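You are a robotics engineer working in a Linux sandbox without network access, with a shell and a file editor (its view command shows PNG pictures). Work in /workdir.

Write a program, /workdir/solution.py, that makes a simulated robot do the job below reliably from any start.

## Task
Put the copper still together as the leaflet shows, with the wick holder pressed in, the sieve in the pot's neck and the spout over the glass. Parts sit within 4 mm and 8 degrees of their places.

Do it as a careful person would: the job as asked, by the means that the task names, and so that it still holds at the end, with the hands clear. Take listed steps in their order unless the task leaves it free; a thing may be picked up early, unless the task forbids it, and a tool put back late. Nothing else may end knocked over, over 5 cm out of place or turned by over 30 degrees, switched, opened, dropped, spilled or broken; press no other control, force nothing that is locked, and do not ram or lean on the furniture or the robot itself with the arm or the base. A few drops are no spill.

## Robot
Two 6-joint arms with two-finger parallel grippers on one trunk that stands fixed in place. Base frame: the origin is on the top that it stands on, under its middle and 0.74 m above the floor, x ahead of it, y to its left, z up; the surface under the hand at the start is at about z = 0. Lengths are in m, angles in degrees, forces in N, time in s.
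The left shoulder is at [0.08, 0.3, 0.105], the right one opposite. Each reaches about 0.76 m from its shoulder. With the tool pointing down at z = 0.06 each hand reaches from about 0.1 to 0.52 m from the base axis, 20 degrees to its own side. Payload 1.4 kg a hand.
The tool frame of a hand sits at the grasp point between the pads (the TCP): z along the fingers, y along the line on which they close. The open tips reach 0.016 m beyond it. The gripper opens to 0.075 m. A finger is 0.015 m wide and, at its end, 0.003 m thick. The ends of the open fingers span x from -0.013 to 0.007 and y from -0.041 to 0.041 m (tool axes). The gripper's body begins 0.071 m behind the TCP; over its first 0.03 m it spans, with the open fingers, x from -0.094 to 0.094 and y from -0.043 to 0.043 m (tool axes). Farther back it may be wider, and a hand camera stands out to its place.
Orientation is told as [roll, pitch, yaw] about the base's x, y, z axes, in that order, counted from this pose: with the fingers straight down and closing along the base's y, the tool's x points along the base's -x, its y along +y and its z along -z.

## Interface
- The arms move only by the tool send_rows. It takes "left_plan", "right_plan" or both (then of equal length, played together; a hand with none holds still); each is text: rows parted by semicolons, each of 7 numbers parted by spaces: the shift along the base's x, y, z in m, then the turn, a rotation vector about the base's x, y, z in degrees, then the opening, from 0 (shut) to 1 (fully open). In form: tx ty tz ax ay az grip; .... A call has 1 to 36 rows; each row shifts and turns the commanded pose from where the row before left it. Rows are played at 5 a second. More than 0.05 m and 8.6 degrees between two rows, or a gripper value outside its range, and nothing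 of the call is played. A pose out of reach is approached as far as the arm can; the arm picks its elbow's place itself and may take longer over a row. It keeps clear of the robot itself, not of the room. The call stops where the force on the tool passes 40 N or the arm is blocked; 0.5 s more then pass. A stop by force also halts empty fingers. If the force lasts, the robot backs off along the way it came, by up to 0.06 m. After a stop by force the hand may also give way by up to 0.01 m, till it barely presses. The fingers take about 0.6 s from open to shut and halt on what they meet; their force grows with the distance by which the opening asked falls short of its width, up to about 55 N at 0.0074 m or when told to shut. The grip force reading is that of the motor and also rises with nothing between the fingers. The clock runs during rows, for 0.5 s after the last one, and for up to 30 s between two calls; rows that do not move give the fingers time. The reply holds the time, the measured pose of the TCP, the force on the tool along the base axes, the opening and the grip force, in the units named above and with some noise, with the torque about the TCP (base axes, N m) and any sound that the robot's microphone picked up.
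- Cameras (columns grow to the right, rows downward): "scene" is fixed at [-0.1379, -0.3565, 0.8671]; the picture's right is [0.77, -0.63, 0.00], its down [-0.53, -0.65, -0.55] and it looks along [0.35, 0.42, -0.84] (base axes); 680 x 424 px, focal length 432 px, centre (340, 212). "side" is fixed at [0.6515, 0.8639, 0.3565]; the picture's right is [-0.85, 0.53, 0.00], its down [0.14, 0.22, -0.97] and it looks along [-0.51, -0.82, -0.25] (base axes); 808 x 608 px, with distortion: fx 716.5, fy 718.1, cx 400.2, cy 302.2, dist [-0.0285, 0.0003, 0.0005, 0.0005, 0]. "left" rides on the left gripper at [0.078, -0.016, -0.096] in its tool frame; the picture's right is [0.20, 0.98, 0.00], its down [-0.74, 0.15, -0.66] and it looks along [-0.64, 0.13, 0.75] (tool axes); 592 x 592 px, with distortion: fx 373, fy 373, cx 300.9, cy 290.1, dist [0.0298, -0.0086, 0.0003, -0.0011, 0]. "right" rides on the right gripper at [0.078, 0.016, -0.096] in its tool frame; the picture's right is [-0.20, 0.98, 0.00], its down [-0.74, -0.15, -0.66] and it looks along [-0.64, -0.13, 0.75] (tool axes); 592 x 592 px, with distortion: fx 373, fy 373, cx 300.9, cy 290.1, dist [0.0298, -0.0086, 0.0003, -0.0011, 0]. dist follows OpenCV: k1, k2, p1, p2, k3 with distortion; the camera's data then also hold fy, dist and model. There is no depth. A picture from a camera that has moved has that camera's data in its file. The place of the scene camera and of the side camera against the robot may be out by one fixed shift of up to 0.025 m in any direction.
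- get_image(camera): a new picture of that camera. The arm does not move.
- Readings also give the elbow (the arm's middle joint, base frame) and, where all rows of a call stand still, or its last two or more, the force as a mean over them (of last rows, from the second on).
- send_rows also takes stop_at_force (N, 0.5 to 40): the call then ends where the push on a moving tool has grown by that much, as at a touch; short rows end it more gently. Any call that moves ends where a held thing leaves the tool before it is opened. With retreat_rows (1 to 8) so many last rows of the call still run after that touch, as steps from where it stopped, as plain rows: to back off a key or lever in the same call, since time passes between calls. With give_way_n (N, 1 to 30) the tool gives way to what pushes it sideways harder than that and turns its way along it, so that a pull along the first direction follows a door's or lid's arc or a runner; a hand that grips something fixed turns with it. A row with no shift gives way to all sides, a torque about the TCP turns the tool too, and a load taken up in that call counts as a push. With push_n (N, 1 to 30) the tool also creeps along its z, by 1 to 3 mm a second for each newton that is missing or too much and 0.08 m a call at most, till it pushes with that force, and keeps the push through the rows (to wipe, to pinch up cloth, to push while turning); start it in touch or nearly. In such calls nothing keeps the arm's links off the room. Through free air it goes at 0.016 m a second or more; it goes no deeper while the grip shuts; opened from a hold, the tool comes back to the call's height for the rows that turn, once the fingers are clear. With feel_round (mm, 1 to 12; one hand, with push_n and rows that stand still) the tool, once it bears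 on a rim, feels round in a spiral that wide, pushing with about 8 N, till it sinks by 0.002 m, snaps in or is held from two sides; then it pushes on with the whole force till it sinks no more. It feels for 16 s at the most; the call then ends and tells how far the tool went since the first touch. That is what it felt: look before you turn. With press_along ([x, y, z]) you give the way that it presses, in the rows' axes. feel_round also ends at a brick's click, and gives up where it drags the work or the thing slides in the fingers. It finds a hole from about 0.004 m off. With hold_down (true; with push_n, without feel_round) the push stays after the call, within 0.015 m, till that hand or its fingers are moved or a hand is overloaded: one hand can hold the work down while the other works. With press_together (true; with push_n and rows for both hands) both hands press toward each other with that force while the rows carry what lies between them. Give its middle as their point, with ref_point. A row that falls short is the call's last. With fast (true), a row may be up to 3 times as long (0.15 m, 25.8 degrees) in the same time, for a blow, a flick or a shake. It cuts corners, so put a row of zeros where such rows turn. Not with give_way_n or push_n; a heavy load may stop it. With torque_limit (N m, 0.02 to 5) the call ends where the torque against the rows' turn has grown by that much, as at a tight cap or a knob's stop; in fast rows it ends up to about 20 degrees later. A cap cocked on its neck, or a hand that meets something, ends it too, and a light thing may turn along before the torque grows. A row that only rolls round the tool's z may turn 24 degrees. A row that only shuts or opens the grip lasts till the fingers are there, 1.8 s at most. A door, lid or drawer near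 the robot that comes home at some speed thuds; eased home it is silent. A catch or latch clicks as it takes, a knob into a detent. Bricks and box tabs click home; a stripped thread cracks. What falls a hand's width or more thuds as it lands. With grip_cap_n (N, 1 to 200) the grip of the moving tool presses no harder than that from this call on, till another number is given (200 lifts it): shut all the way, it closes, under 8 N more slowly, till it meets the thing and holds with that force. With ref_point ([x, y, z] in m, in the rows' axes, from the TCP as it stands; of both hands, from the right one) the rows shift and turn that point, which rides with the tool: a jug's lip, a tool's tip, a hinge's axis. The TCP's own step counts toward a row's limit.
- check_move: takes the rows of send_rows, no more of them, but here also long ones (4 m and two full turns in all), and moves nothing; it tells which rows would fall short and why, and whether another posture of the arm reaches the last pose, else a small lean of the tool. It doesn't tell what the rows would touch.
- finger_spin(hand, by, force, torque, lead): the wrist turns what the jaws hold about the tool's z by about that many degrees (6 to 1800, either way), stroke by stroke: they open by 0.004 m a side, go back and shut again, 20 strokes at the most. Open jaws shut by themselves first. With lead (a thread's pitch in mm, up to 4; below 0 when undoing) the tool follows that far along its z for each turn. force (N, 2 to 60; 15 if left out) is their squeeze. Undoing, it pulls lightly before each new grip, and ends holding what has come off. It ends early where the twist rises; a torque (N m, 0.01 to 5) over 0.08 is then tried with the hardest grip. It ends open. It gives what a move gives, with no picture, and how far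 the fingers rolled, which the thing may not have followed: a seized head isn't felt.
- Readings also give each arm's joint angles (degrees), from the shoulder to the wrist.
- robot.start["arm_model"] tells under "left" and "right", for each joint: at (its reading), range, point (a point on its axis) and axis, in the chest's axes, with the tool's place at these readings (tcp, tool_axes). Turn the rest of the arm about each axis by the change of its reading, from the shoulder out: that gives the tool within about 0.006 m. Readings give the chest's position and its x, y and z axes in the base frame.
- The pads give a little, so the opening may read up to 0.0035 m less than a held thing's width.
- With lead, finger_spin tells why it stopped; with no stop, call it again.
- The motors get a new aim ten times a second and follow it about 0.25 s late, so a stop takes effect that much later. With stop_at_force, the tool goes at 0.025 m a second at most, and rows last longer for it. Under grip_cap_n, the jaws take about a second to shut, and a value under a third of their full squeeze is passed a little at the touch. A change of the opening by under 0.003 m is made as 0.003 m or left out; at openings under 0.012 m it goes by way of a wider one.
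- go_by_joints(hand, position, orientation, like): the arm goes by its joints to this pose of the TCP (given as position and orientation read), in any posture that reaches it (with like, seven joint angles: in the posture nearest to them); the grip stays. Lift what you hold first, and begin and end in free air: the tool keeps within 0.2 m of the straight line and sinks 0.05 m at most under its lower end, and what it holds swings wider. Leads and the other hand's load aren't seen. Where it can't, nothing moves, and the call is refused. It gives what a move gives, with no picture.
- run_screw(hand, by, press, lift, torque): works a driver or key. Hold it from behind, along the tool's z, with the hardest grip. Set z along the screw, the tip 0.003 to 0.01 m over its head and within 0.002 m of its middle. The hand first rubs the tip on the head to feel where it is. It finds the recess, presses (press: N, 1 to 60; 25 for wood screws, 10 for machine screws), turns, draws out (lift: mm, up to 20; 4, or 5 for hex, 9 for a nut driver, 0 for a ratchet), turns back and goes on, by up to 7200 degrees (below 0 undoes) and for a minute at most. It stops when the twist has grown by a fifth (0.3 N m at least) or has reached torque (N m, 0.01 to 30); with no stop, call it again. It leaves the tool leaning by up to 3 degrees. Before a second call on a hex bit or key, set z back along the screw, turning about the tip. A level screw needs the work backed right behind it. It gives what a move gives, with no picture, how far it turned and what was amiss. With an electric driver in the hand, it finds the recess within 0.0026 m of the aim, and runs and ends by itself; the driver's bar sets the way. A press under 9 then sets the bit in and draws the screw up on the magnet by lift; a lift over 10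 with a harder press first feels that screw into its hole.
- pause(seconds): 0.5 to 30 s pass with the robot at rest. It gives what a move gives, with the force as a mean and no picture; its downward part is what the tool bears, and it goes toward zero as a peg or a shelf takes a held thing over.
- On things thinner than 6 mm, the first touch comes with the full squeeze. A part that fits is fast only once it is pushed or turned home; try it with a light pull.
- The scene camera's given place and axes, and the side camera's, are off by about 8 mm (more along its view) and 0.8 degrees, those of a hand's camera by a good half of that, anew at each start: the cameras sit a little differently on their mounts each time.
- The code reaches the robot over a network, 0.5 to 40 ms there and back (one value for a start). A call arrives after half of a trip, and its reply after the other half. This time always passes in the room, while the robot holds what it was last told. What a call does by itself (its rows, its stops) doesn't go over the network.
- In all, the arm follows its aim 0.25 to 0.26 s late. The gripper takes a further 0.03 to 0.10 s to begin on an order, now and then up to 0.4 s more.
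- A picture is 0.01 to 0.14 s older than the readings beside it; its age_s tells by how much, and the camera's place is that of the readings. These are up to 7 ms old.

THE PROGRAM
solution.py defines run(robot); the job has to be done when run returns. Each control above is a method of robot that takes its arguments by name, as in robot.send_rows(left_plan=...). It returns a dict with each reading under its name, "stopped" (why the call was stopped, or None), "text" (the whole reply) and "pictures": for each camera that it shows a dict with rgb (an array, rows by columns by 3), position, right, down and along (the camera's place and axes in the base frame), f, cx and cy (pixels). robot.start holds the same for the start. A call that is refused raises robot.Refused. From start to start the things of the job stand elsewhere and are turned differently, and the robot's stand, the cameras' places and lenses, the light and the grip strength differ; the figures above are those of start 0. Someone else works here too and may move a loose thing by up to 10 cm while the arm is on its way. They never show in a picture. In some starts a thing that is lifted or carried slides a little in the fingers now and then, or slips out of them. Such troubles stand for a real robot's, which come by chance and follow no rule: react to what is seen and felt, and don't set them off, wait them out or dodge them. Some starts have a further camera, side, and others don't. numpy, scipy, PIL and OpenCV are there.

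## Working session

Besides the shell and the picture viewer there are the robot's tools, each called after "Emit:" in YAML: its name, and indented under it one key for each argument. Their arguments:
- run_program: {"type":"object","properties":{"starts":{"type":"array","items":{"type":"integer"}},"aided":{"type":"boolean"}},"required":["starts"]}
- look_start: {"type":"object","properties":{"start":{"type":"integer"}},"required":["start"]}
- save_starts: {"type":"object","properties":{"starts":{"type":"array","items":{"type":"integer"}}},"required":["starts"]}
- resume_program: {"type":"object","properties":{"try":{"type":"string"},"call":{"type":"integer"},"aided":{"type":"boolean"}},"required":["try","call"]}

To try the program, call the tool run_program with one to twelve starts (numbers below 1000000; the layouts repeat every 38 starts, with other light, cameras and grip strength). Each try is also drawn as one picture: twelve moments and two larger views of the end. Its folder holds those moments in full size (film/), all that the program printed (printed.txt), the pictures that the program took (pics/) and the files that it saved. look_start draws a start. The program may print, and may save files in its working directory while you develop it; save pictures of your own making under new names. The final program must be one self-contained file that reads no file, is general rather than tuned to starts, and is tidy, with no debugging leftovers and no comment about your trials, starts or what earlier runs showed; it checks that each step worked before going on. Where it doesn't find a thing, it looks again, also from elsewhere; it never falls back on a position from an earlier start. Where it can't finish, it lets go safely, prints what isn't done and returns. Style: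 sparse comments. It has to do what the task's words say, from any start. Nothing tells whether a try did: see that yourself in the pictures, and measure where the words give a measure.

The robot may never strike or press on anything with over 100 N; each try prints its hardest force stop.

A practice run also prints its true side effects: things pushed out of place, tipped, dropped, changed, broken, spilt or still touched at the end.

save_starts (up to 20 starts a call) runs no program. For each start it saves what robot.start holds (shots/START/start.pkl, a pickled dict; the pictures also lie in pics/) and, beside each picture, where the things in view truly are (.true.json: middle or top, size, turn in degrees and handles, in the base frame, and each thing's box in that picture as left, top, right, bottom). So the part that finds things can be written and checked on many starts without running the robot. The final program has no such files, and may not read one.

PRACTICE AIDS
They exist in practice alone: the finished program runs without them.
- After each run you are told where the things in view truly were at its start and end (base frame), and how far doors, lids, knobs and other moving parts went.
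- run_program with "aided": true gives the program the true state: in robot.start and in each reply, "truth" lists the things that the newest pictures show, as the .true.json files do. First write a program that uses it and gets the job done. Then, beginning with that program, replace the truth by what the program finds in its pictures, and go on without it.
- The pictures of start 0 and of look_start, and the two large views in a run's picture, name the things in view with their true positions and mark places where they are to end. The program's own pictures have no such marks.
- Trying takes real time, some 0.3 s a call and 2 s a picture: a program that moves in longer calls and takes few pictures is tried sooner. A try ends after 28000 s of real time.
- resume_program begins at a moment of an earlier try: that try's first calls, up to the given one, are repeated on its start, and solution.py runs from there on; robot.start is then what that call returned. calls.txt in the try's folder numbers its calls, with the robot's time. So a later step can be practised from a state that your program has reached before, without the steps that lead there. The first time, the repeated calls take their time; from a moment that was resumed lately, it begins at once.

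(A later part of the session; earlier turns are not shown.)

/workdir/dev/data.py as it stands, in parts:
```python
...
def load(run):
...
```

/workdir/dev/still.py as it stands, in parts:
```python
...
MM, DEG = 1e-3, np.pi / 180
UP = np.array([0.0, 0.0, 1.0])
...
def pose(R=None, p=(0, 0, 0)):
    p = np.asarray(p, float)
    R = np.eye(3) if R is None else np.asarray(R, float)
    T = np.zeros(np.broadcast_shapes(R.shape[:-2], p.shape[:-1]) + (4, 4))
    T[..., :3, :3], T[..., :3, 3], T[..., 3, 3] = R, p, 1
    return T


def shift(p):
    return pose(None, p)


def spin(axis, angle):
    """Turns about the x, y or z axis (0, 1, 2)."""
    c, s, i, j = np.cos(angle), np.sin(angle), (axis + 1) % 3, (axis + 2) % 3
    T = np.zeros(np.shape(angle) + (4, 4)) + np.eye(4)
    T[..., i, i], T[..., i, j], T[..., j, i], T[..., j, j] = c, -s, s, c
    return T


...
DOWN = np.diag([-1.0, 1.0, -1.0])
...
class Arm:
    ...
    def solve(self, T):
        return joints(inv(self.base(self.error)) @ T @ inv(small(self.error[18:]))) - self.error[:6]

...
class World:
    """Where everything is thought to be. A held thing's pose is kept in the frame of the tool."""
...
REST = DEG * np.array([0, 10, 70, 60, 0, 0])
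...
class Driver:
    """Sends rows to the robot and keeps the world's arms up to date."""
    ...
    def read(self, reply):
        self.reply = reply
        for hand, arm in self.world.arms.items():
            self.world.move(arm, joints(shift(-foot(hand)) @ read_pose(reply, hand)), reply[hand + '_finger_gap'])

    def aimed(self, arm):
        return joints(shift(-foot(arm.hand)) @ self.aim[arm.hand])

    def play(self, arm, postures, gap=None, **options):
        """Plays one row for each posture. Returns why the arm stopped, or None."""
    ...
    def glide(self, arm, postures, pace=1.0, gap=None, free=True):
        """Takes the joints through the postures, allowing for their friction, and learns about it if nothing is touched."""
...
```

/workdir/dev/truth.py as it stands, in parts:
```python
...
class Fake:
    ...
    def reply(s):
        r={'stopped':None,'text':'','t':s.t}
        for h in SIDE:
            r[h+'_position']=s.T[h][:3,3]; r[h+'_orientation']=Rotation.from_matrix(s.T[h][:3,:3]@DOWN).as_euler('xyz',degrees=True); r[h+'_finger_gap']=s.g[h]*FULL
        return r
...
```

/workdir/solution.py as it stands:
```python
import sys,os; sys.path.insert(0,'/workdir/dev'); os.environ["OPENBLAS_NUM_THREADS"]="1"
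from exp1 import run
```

```bash
cd /workdir/dev; python3 - <<'E'
import pickle,glob,numpy as np
np.set_printoptions(precision=2,suppress=True,linewidth=200)
L=[l for f in sorted(glob.glob('../runs/014_*/log.pkl')) for l in pickle.load(open(f,'rb'))]
for tag in dict.fromkeys(l[0] for l in L):
    a=[l for l in L if l[0]==tag]; q=np.array([l[2] for l in a]); e=np.array([l[3] for l in a]); s=np.array([l[5] for l in a]); lat=np.hypot(e[:,0],e[:,1])
    print(f'{tag:10}','q rms',np.sqrt((q*q).mean(0)),'mean*s',(q*s).mean(0),'lat',np.percentile(lat,[25,50,90]),'z %.2f+-%.2f'%(e[:,2].mean(),e[:,2].std()))
for l in L[:21]: print(f'{l[0]:10}',l[2],l[6],l[4][:,0],l[4][:,1])
print(L[0][5])
E
cat ../tmp/train2.log
```

```text
first      q rms [0.18 0.19 0.28 0.29 0.21 0.2 ] mean*s [ 0.   -0.02 -0.12 -0.13  0.    0.  ] lat [0.51 0.79 1.61] z 0.37+-0.80
A0         q rms [0.23 0.29 0.28 0.27 0.34 0.26] mean*s [ 0.   -0.07  0.04  0.12  0.    0.  ] lat [0.8  1.47 1.81] z -0.30+-0.69
A1         q rms [0.21 0.27 0.29 0.22 0.3  0.24] mean*s [ 0.   -0.09 -0.02  0.02  0.    0.  ] lat [0.8  1.15 1.94] z -0.19+-0.84
A2         q rms [0.18 0.23 0.22 0.18 0.26 0.19] mean*s [ 0.    0.01 -0.   -0.02  0.    0.  ] lat [0.28 0.82 1.95] z 0.01+-0.81
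A3         q rms [0.2  0.14 0.22 0.22 0.33 0.25] mean*s [0.   0.08 0.11 0.06 0.   0.  ] lat [0.57 0.88 1.76] z -0.18+-0.54
A down     q rms [0.15 0.17 0.18 0.19 0.25 0.13] mean*s [ 0.    0.07  0.01 -0.07  0.    0.  ] lat [0.58 0.76 1.17] z -0.00+-0.55
B0         q rms [0.12 0.22 0.32 0.28 0.26 0.17] mean*s [0.   0.09 0.22 0.15 0.   0.  ] lat [0.59 0.81 1.6 ] z -0.67+-0.68
B1         q rms [0.16 0.21 0.28 0.25 0.23 0.18] mean*s [ 0.    0.01  0.06 -0.01  0.    0.  ] lat [0.6  0.72 1.63] z -0.39+-0.80
B2         q rms [0.19 0.16 0.25 0.24 0.25 0.17] mean*s [ 0.   -0.05 -0.03  0.05  0.    0.  ] lat [0.78 0.92 2.02] z 0.01+-1.56
B3         q rms [0.16 0.21 0.24 0.27 0.17 0.15] mean*s [ 0.   -0.01 -0.03  0.04  0.    0.  ] lat [0.72 0.85 2.24] z 0.34+-1.66
B4         q rms [0.19 0.14 0.32 0.28 0.19 0.13] mean*s [ 0.    0.06 -0.01  0.06  0.    0.  ] lat [0.68 1.16 2.09] z 0.58+-2.12
B down     q rms [0.18 0.16 0.2  0.25 0.26 0.18] mean*s [0.   0.08 0.   0.06 0.   0.  ] lat [0.5  0.9  1.68] z 0.51+-1.23
C0         q rms [0.16 0.11 0.13 0.19 0.24 0.13] mean*s [ 0.   -0.02 -0.01  0.01  0.    0.  ] lat [0.48 0.74 1.16] z 0.01+-0.55
C1         q rms [0.18 0.16 0.21 0.2  0.18 0.13] mean*s [0.   0.04 0.05 0.06 0.   0.  ] lat [0.81 0.92 1.27] z -0.06+-0.69
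C2         q rms [0.13 0.14 0.16 0.11 0.17 0.09] mean*s [ 0.    0.01 -0.01 -0.05  0.    0.  ] lat [0.6  0.75 1.11] z -0.00+-0.76
C down     q rms [0.2  0.19 0.26 0.26 0.19 0.12] mean*s [ 0.    0.09  0.06 -0.01  0.    0.  ] lat [0.47 0.77 1.55] z 0.01+-0.84
back0.006  q rms [0.15 0.17 0.29 0.2  0.23 0.14] mean*s [ 0.    0.01 -0.06 -0.07  0.    0.  ] lat [0.38 0.79 1.32] z 0.24+-1.11
back0.015  q rms [0.18 0.14 0.22 0.22 0.21 0.14] mean*s [ 0.    0.04 -0.04 -0.01  0.    0.  ] lat [0.47 0.86 1.68] z 0.41+-1.13
back0.045  q rms [0.23 0.2  0.22 0.21 0.32 0.19] mean*s [ 0.    0.06 -0.03  0.06  0.    0.  ] lat [0.47 0.66 1.22] z 0.65+-0.86
first      [-0.1  -0.17  0.16  0.21  0.17  0.19] [-0.09 -0.43  0.51 -0.68  0.33  0.21] [ 0.03  0.14  0.09 -0.14  0.   -0.04] [0.25 0.6  0.46 0.5  0.5  0.45]
A0         [ 0.65  0.15  0.03 -0.18 -0.71  0.09] [-0.37 -0.62  0.52 -0.46  0.21 -0.58] [ 0.03  0.04  0.07 -0.02  0.   -0.04] [0.25 0.6  0.46 0.5  0.5  0.45]
A1         [-0.13  0.19 -0.1   0.11  0.42 -0.28] [-0.1  -0.75  0.62 -0.63  0.08 -0.21] [ 0.03 -0.08  0.13 -0.09  0.   -0.04] [0.25 0.6  0.46 0.5  0.5  0.45]
A2         [ 0.08 -0.25  0.03  0.02  0.11 -0.01] [ 0.19 -0.43  0.56 -0.61 -0.61  0.42] [ 0.03  0.06  0.11 -0.11  0.   -0.04] [0.25 0.6  0.46 0.5  0.5  0.45]
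A3         [-0.39  0.04  0.13 -0.07 -0.16  0.13] [ 0.17 -0.58  0.44 -0.53 -0.34  0.29] [ 0.03  0.04  0.04 -0.07  0.   -0.04] [0.25 0.6  0.46 0.5  0.5  0.45]
A down     [ 0.14 -0.26  0.38 -0.32  0.13 -0.1 ] [ 0.14 -0.3   0.11 -0.24  0.37 -0.39] [-0.07  0.23 -0.24  0.17  0.   -0.04] [0.22 0.6  0.45 0.49 0.5  0.45]
first      [ 0.03  0.3  -0.86  0.66  0.03 -0.37] [ 0.11 -0.83  0.99 -0.94  0.47 -0.12] [-0.07 -0.26  0.13 -0.15 -0.03 -0.04] [0.22 0.52 0.75 0.7  0.5  0.45]
B0         [ 0.12 -0.16  0.42 -0.36  0.34 -0.12] [ 0.03 -0.63  0.46 -0.49  0.16  0.52] [-0.07 -0.26 -0.12  0.07 -0.03  0.07] [0.22 0.52 0.71 0.67 0.5  0.45]
B1         [-0.33 -0.08  0.24 -0.26  0.13 -0.02] [ 0.04  0.34 -1.07  1.   -0.66  0.43] [-0.07 -0.26 -0.25  0.2  -0.1   0.07] [0.22 0.52 0.77 0.74 0.55 0.45]
B2         [-0.01  0.24 -0.34  0.11 -0.37  0.06] [ 0.16  0.02 -0.68  0.84 -0.28  0.35] [-0.07 -0.26 -0.25  0.2  -0.1   0.07] [0.22 0.52 0.77 0.74 0.55 0.45]
B3         [ 0.14 -0.13  0.02 -0.19 -0.01  0.09] [ 0.   -0.66  0.51 -0.35  0.45  0.31] [-0.07 -0.26 -0.26  0.2  -0.1   0.07] [0.22 0.52 0.77 0.74 0.55 0.45]
B4         [-0.26  0.16  0.14  0.4   0.29  0.09] [-0.03  0.1   0.38  0.54  0.15  0.32] [-0.07 -0.26 -0.26  0.2  -0.1   0.07] [0.22 0.52 0.77 0.74 0.55 0.45]
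B down     [ 0.17 -0.18 -0.02  0.   -0.45  0.05] [-0.02 -0.6   0.54 -0.54 -0.19 -0.43] [-0.07 -0.11 -0.24  0.2  -0.1   0.07] [0.22 0.51 0.77 0.74 0.55 0.45]
first      [-0.19  0.27 -0.28  0.12  0.37 -0.06] [-0.13 -0.75  0.67 -0.62  0.21 -0.33] [-0.07 -0.11 -0.2   0.16  0.03  0.07] [0.22 0.6  0.82 0.76 0.55 0.45]
C0         [-0.1   0.02 -0.04 -0.08 -0.    0.  ] [ 0.03 -0.13 -0.16  0.24  0.03  0.07] [-0.07 -0.11 -0.2   0.16  0.03  0.07] [0.22 0.6  0.82 0.76 0.55 0.45]
C1         [ 0.16  0.01 -0.22  0.21 -0.22  0.1 ] [-0.15 -0.14  0.05  0.02  0.26 -0.04] [-0.07 -0.11 -0.2   0.16  0.03  0.07] [0.22 0.6  0.82 0.76 0.55 0.45]
C2         [-0.01 -0.18  0.38  0.   -0.09 -0.01] [-0.11  0.05 -0.37  0.06  0.31 -0.01] [-0.07 -0.11 -0.2   0.16  0.03  0.07] [0.22 0.6  0.82 0.76 0.55 0.45]
C down     [ 0.04  0.14 -0.28  0.35  0.06  0.03] [-0.15 -0.84  0.91 -0.94  0.52 -0.04] [-0.07 -0.11 -0.02 -0.06  0.03  0.07] [0.22 0.6  0.84 0.78 0.55 0.45]
back0.006  [-0.09 -0.13 -0.13  0.06 -0.41  0.01] [-0.2  -0.58 -0.72  0.66 -0.11 -0.05] [-0.07 -0.02 -0.02 -0.09  0.03  0.07] [0.22 0.59 0.84 0.77 0.55 0.45]
back0.015  [ 0.25 -0.23 -0.12  0.15  0.09  0.1 ] [-0.09 -0.38 -0.73  0.52  0.5  -0.14] [-0.07  0.14  0.07 -0.19 -0.04  0.07] [0.22 0.59 0.82 0.76 0.55 0.45]
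back0.045  [ 0.12 -0.1   0.22 -0.42 -0.14 -0.05] [-0.41 -0.34 -0.97  0.98  0.64 -0.33] [-0.17  0.23 -0.11  0.15 -0.04  0.07] [0.24 0.59 0.83 0.77 0.55 0.45]
[ 0. -1.  1. -1.  0.  0.]
1498 pictures 163466 weights
500 0.06 0.9870
1000 0.11 0.9685
1500 0.17 0.9437
2000 0.23 0.9163
2500 0.28 0.9101
```

```bash
cd /workdir; cat > dev/exp1.py <<'E'
from still import *
import pickle
def run(robot):
    w=World(); d=Driver(robot,w); log=[]
    for a in w.arms.values(): d.glide(a,[DEG*np.array([0,15,70,70,0,0]),REST])
    hand,p,yaw,lean=('left',(.33,.2,.21),-20,50)
    a=w.arms[hand]; T=shift(p)@spin(2,yaw*DEG)@spin(1,-lean*DEG)@pose(DOWN); g=a.solve(T); low=a.solve(shift(-.008*UP)@T); sense=np.sign(low-g)
    def rec(tag): r=d.reply; log.append((tag,r['left_position'],r['left_orientation'],r['left_joint angles'],a.q/DEG,d.aimed(a)/DEG,r['t']))
    d.glide(a,[a.solve(shift(.03*UP)@T)],.7); d.glide(a,[g],.15); rec('first')
    for k in range(4): d.read(robot.pause(seconds=.5)); rec('pause')
    for k in range(4): d.play(a,[d.aimed(a)]*3); rec('zero')
    for k in range(3): log.append(('pic',robot.get_image(camera='left')['pictures']['left']['position']))
    c=d.aimed(a)
    for k in range(5): d.play(a,[c-(low-g),c-(low-g)*2,c-(low-g)*2,c-(low-g),c-.5*(low-g),c]); rec('updown')
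    for k in range(12): d.play(a,[c+(low-g)*(k+1)/8]); rec('step')
    print(d.reply['text'])
    pickle.dump(log,open('log.pkl','wb'))
E
sed -i 's/^from exp1/from exp1/' solution.py
```

```text
(no output)
```

Emit:
run_program:
  starts: [38]
  aided: true

```text
start 38: the program ran to its end; ended at 36 s after 32 calls; force stops 0; side effects: none; picture: runs/015_start38/film.png
truly, at the start (base frame, m): spirit burner middle [0.197, 0.389, 0.015], turned 69.0 degrees; iron trivet middle [0.295, 0.432, 0.034], turned -178.0 degrees; copper pot middle [0.442, 0.19, 0.045], turned -54.0 degrees; herb sieve middle [0.469, 0.328, 0.019], turned -72.0 degrees; copper column middle [0.301, 0.331, 0.029], turned -139.0 degrees; copper onion dome middle [0.185, 0.478, 0.037], turned -72.0 degrees; small glass middle [0.142, -0.232, 0.02], turned -20.0 degrees; copper cooling pail middle [0.366, -0.214, 0.045], turned -148.0 degrees; copper coil middle [0.176, 0.186, 0.024], turned 177.0 degrees; swan neck pipe middle [0.47, -0.135, 0.077], turned -90.0 degrees; round thermometer middle [0.447, -0.002, 0.016], turned -55.0 degrees; wick holder middle [0.388, -0.062, 0.011], turned -98.0 degrees; leaflet middle [0.634, 0.145, 0.133], turned -91.0 degrees
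truly, at the end (base frame, m): spirit burner middle [0.197, 0.389, 0.015], turned 69.0 degrees; iron trivet middle [0.295, 0.432, 0.034], turned -178.0 degrees; copper pot middle [0.442, 0.19, 0.045], turned -54.0 degrees; herb sieve middle [0.469, 0.328, 0.019], turned -72.0 degrees; copper column middle [0.301, 0.331, 0.029], turned -139.0 degrees; copper onion dome middle [0.185, 0.478, 0.037], turned -72.0 degrees; small glass middle [0.142, -0.232, 0.02], turned -20.0 degrees; copper cooling pail middle [0.366, -0.214, 0.045], turned -148.0 degrees; copper coil middle [0.176, 0.186, 0.024], turned 177.0 degrees; swan neck pipe middle [0.47, -0.135, 0.077], turned -90.0 degrees; round thermometer middle [0.447, -0.002, 0.016], turned -55.0 degrees; leaflet middle [0.634, 0.145, 0.133], turned -91.0 degrees
t: 35.6
left_position: [0.3311, 0.2035, 0.1992]
left_orientation: [0.4, -50.1, -19.7]
left_contact_force: [0.6, -0.9, 0.7]
left_ft_torque: [0.01, 0.0, 0.01]
left_finger_gap: 0.075
left_grasp_force: 0.0
left_joint angles: [19.8, -30.7, 0.0, 121.9, 38.7, 90.4, 0.0]
left_elbow: [-0.048, 0.339, 0.3319]
right_position: [0.4783, -0.303, 0.2562]
right_orientation: [-0.4, -40.6, 0.2]
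right_contact_force: [0.9, -0.2, 0.0]
right_ft_torque: [-0.02, 0.02, -0.02]
right_finger_gap: 0.075
right_grasp_force: 0.1
right_joint angles: [-0.4, 9.8, 0.0, 70.1, 59.6, 90.0, -0.4]
right_elbow: [0.1251, -0.3, 0.365]
left joints allow a turn about the tool's z of: [120.0, -120.0]
chest position: [0.0001, -0.0001, 0.105]
chest axes: [[1.0, 0.0, 0.0], [0.0, 1.0, 0.0], [0.0, 0.0, 1.0]]
```

```bash
cd /workdir/dev; python3 - <<'E'
import pickle,glob,numpy as np
np.set_printoptions(precision=2,suppress=True,linewidth=220)
L=pickle.load(open('../runs/015_start38/log.pkl','rb'))
for l in L:
    if l[0]=='pic': print(np.array(l[1])*1e3); continue
    print(f'{l[0]:7}',np.array(l[1])*1e3,np.array(l[2]),np.array(l[3]),l[4],l[5],l[6])
E
```

```text
first   [330.6 202.1 210.3] [  0.3 -50.1 -19.8] [ 20.1 -30.    0.  119.   41.   90.5   0.2] [-20.2  -30.04 118.95  41.     0.61  -0.26] [-20.09 -30.66 119.64  40.34   0.45   0.13] 9.1
pause   [330.6 202.1 210.2] [  0.3 -50.1 -19.8] [ 20.1 -30.    0.  119.   41.   90.5   0.2] [-20.2  -30.05 118.97  40.97   0.61  -0.26] [-20.09 -30.66 119.64  40.34   0.45   0.13] 10.2
pause   [330.6 202.1 210.1] [  0.3 -50.1 -19.8] [ 20.1 -30.    0.  119.   41.   90.5   0.2] [-20.2  -30.05 119.    40.95   0.61  -0.26] [-20.09 -30.66 119.64  40.34   0.45   0.13] 11.2
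pause   [330.5 202.  210.2] [  0.3 -50.1 -19.8] [ 20.2 -30.    0.  119.   41.   90.6   0.2] [-20.24 -30.06 118.98  40.98   0.64  -0.28] [-20.09 -30.66 119.64  40.34   0.45   0.13] 12.2
pause   [330.5 202.  210.1] [  0.3 -50.1 -19.9] [ 20.2 -30.    0.  119.   41.   90.5   0.2] [-20.19 -30.07 119.01  40.96   0.52  -0.18] [-20.09 -30.66 119.64  40.34   0.45   0.13] 13.2
zero    [330.5 202.  210. ] [  0.3 -50.1 -19.9] [ 20.2 -30.    0.  119.   41.   90.5   0.2] [-20.19 -30.07 119.03  40.94   0.52  -0.18] [-20.09 -30.66 119.64  40.34   0.45   0.13] 14.4
zero    [330.4 201.9 210. ] [  0.3 -50.1 -19.9] [ 20.2 -30.    0.  119.   41.   90.5   0.2] [-20.23 -30.09 119.04  40.95   0.55  -0.21] [-20.09 -30.66 119.64  40.34   0.45   0.13] 15.5
zero    [330.4 201.9 209.9] [  0.3 -50.1 -19.9] [ 20.2 -30.    0.  119.   41.   90.5   0.2] [-20.23 -30.09 119.06  40.93   0.55  -0.21] [-20.09 -30.66 119.64  40.34   0.45   0.13] 16.7
zero    [330.4 201.9 209.9] [  0.3 -50.  -19.9] [ 20.2 -30.1   0.  119.   41.   90.5   0.2] [-20.23 -30.   118.96  41.04   0.55  -0.21] [-20.09 -30.66 119.64  40.34   0.45   0.13] 17.8
[208.7 228.9 212. ]
[208.7 228.9 212. ]
[208.7 228.9 212. ]
updown  [329.6 201.  209.6] [  0.3 -50.1 -20.1] [ 20.4 -30.2   0.  119.1  41.   90.5   0.2] [-20.46 -30.2  119.19  40.92   0.58  -0.23] [-20.09 -30.66 119.64  40.34   0.45   0.13] 19.7
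updown  [330.5 202.2 210. ] [  0.4 -50.2 -20.1] [ 20.1 -30.2   0.  119.1  40.9  90.5   0. ] [-20.11 -30.17 119.14  40.83   0.41  -0.01] [-20.09 -30.66 119.64  40.34   0.45   0.13] 21.4
updown  [330.3 201.9 210.5] [  0.4 -50.2 -20.1] [ 20.2 -30.2   0.  119.   41.   90.5   0.1] [-20.22 -30.16 119.02  40.94   0.49  -0.08] [-20.09 -30.66 119.64  40.34   0.45   0.13] 23.2
updown  [330.6 202.5 210.9] [  0.4 -50.3 -20. ] [ 20.1 -30.2   0.  119.   40.9  90.5   0. ] [-20.07 -30.21 119.01  40.9    0.45  -0.04] [-20.09 -30.66 119.64  40.34   0.45   0.13] 24.9
updown  [330.2 203.5 209.7] [  0.4 -50.  -19.8] [ 19.9 -30.2   0.  119.2  41.   90.4   0. ] [-19.93 -30.17 119.09  41.09   0.5   -0.08] [-20.09 -30.66 119.64  40.34   0.45   0.13] 26.7
step    [330.  203.6 209.3] [  0.4 -50.  -19.8] [ 19.9 -30.3   0.  119.3  41.   90.4   0. ] [-19.92 -30.25 119.21  41.03   0.49  -0.08] [-20.09 -30.71 119.9   40.13   0.45   0.13] 27.4
step    [330.3 203.1 207.9] [  0.4 -50.1 -19.9] [ 20.  -30.3   0.  119.6  40.6  90.5   0. ] [-19.98 -30.31 119.64  40.58   0.46  -0.05] [-20.09 -30.76 120.16  39.93   0.45   0.13] 28.1
step    [330.2 203.2 206.2] [  0.4 -50.  -19.9] [ 19.9 -30.3   0.  119.9  40.4  90.4   0. ] [-19.96 -30.35 119.99  40.36   0.45  -0.04] [-20.09 -30.82 120.42  39.73   0.45   0.13] 28.9
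step    [330.7 203.5 205.8] [  0.4 -50.  -19.8] [ 19.8 -30.3   0.  120.1  40.2  90.4   0. ] [-19.88 -30.29 120.05  40.24   0.46  -0.05] [-20.09 -30.87 120.68  39.52   0.45   0.13] 29.6
step    [331.3 203.9 204.5] [  0.4 -50.  -19.7] [ 19.8 -30.3   0.  120.4  39.9  90.4   0. ] [-19.76 -30.27 120.35  39.92   0.44  -0.04] [-20.09 -30.93 120.94  39.32   0.45   0.13] 30.4
step    [330.7 203.9 204.1] [  0.4 -50.  -19.7] [ 19.8 -30.4   0.  120.5  39.9  90.4   0. ] [-19.82 -30.41 120.51  39.91   0.49  -0.08] [-20.09 -30.98 121.2   39.11   0.45   0.13] 31.1
step    [330.6 204.2 202.5] [  0.4 -50.  -19.7] [ 19.8 -30.5   0.  120.9  39.6  90.4   0. ] [-19.74 -30.54 120.94  39.6    0.43  -0.03] [-20.09 -31.04 121.45  38.91   0.45   0.13] 31.9
step    [330.3 204.3 202.1] [  0.4 -50.  -19.7] [ 19.8 -30.6   0.  121.1  39.5  90.4   0. ] [-19.74 -30.63 121.07  39.56   0.43  -0.03] [-20.09 -31.09 121.71  38.7    0.45   0.13] 32.6
step    [330.6 203.5 200.8] [  0.4 -50.1 -19.8] [ 19.9 -30.6   0.  121.4  39.2  90.4   0. ] [-19.89 -30.66 121.45  39.11   0.47  -0.06] [-20.09 -31.15 121.97  38.5    0.45   0.13] 33.3
step    [330.6 203.5 200.7] [  0.4 -50.1 -19.8] [ 19.9 -30.6   0.  121.4  39.2  90.4   0. ] [-19.89 -30.67 121.48  39.09   0.47  -0.06] [-20.09 -31.2  122.23  38.29   0.45   0.13] 34.1
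step    [330.6 203.  199.1] [  0.4 -50.1 -19.9] [ 19.9 -30.7   0.  121.8  38.8  90.4   0. ] [-19.98 -30.71 121.87  38.74   0.46  -0.05] [-20.09 -31.26 122.49  38.09   0.45   0.13] 34.8
step    [331.1 203.5 199.2] [  0.4 -50.1 -19.7] [ 19.8 -30.7   0.  121.9  38.7  90.4   0. ] [-19.89 -30.64 121.82  38.72   0.55  -0.12] [-20.09 -31.31 122.75  37.88   0.45   0.13] 35.6
```

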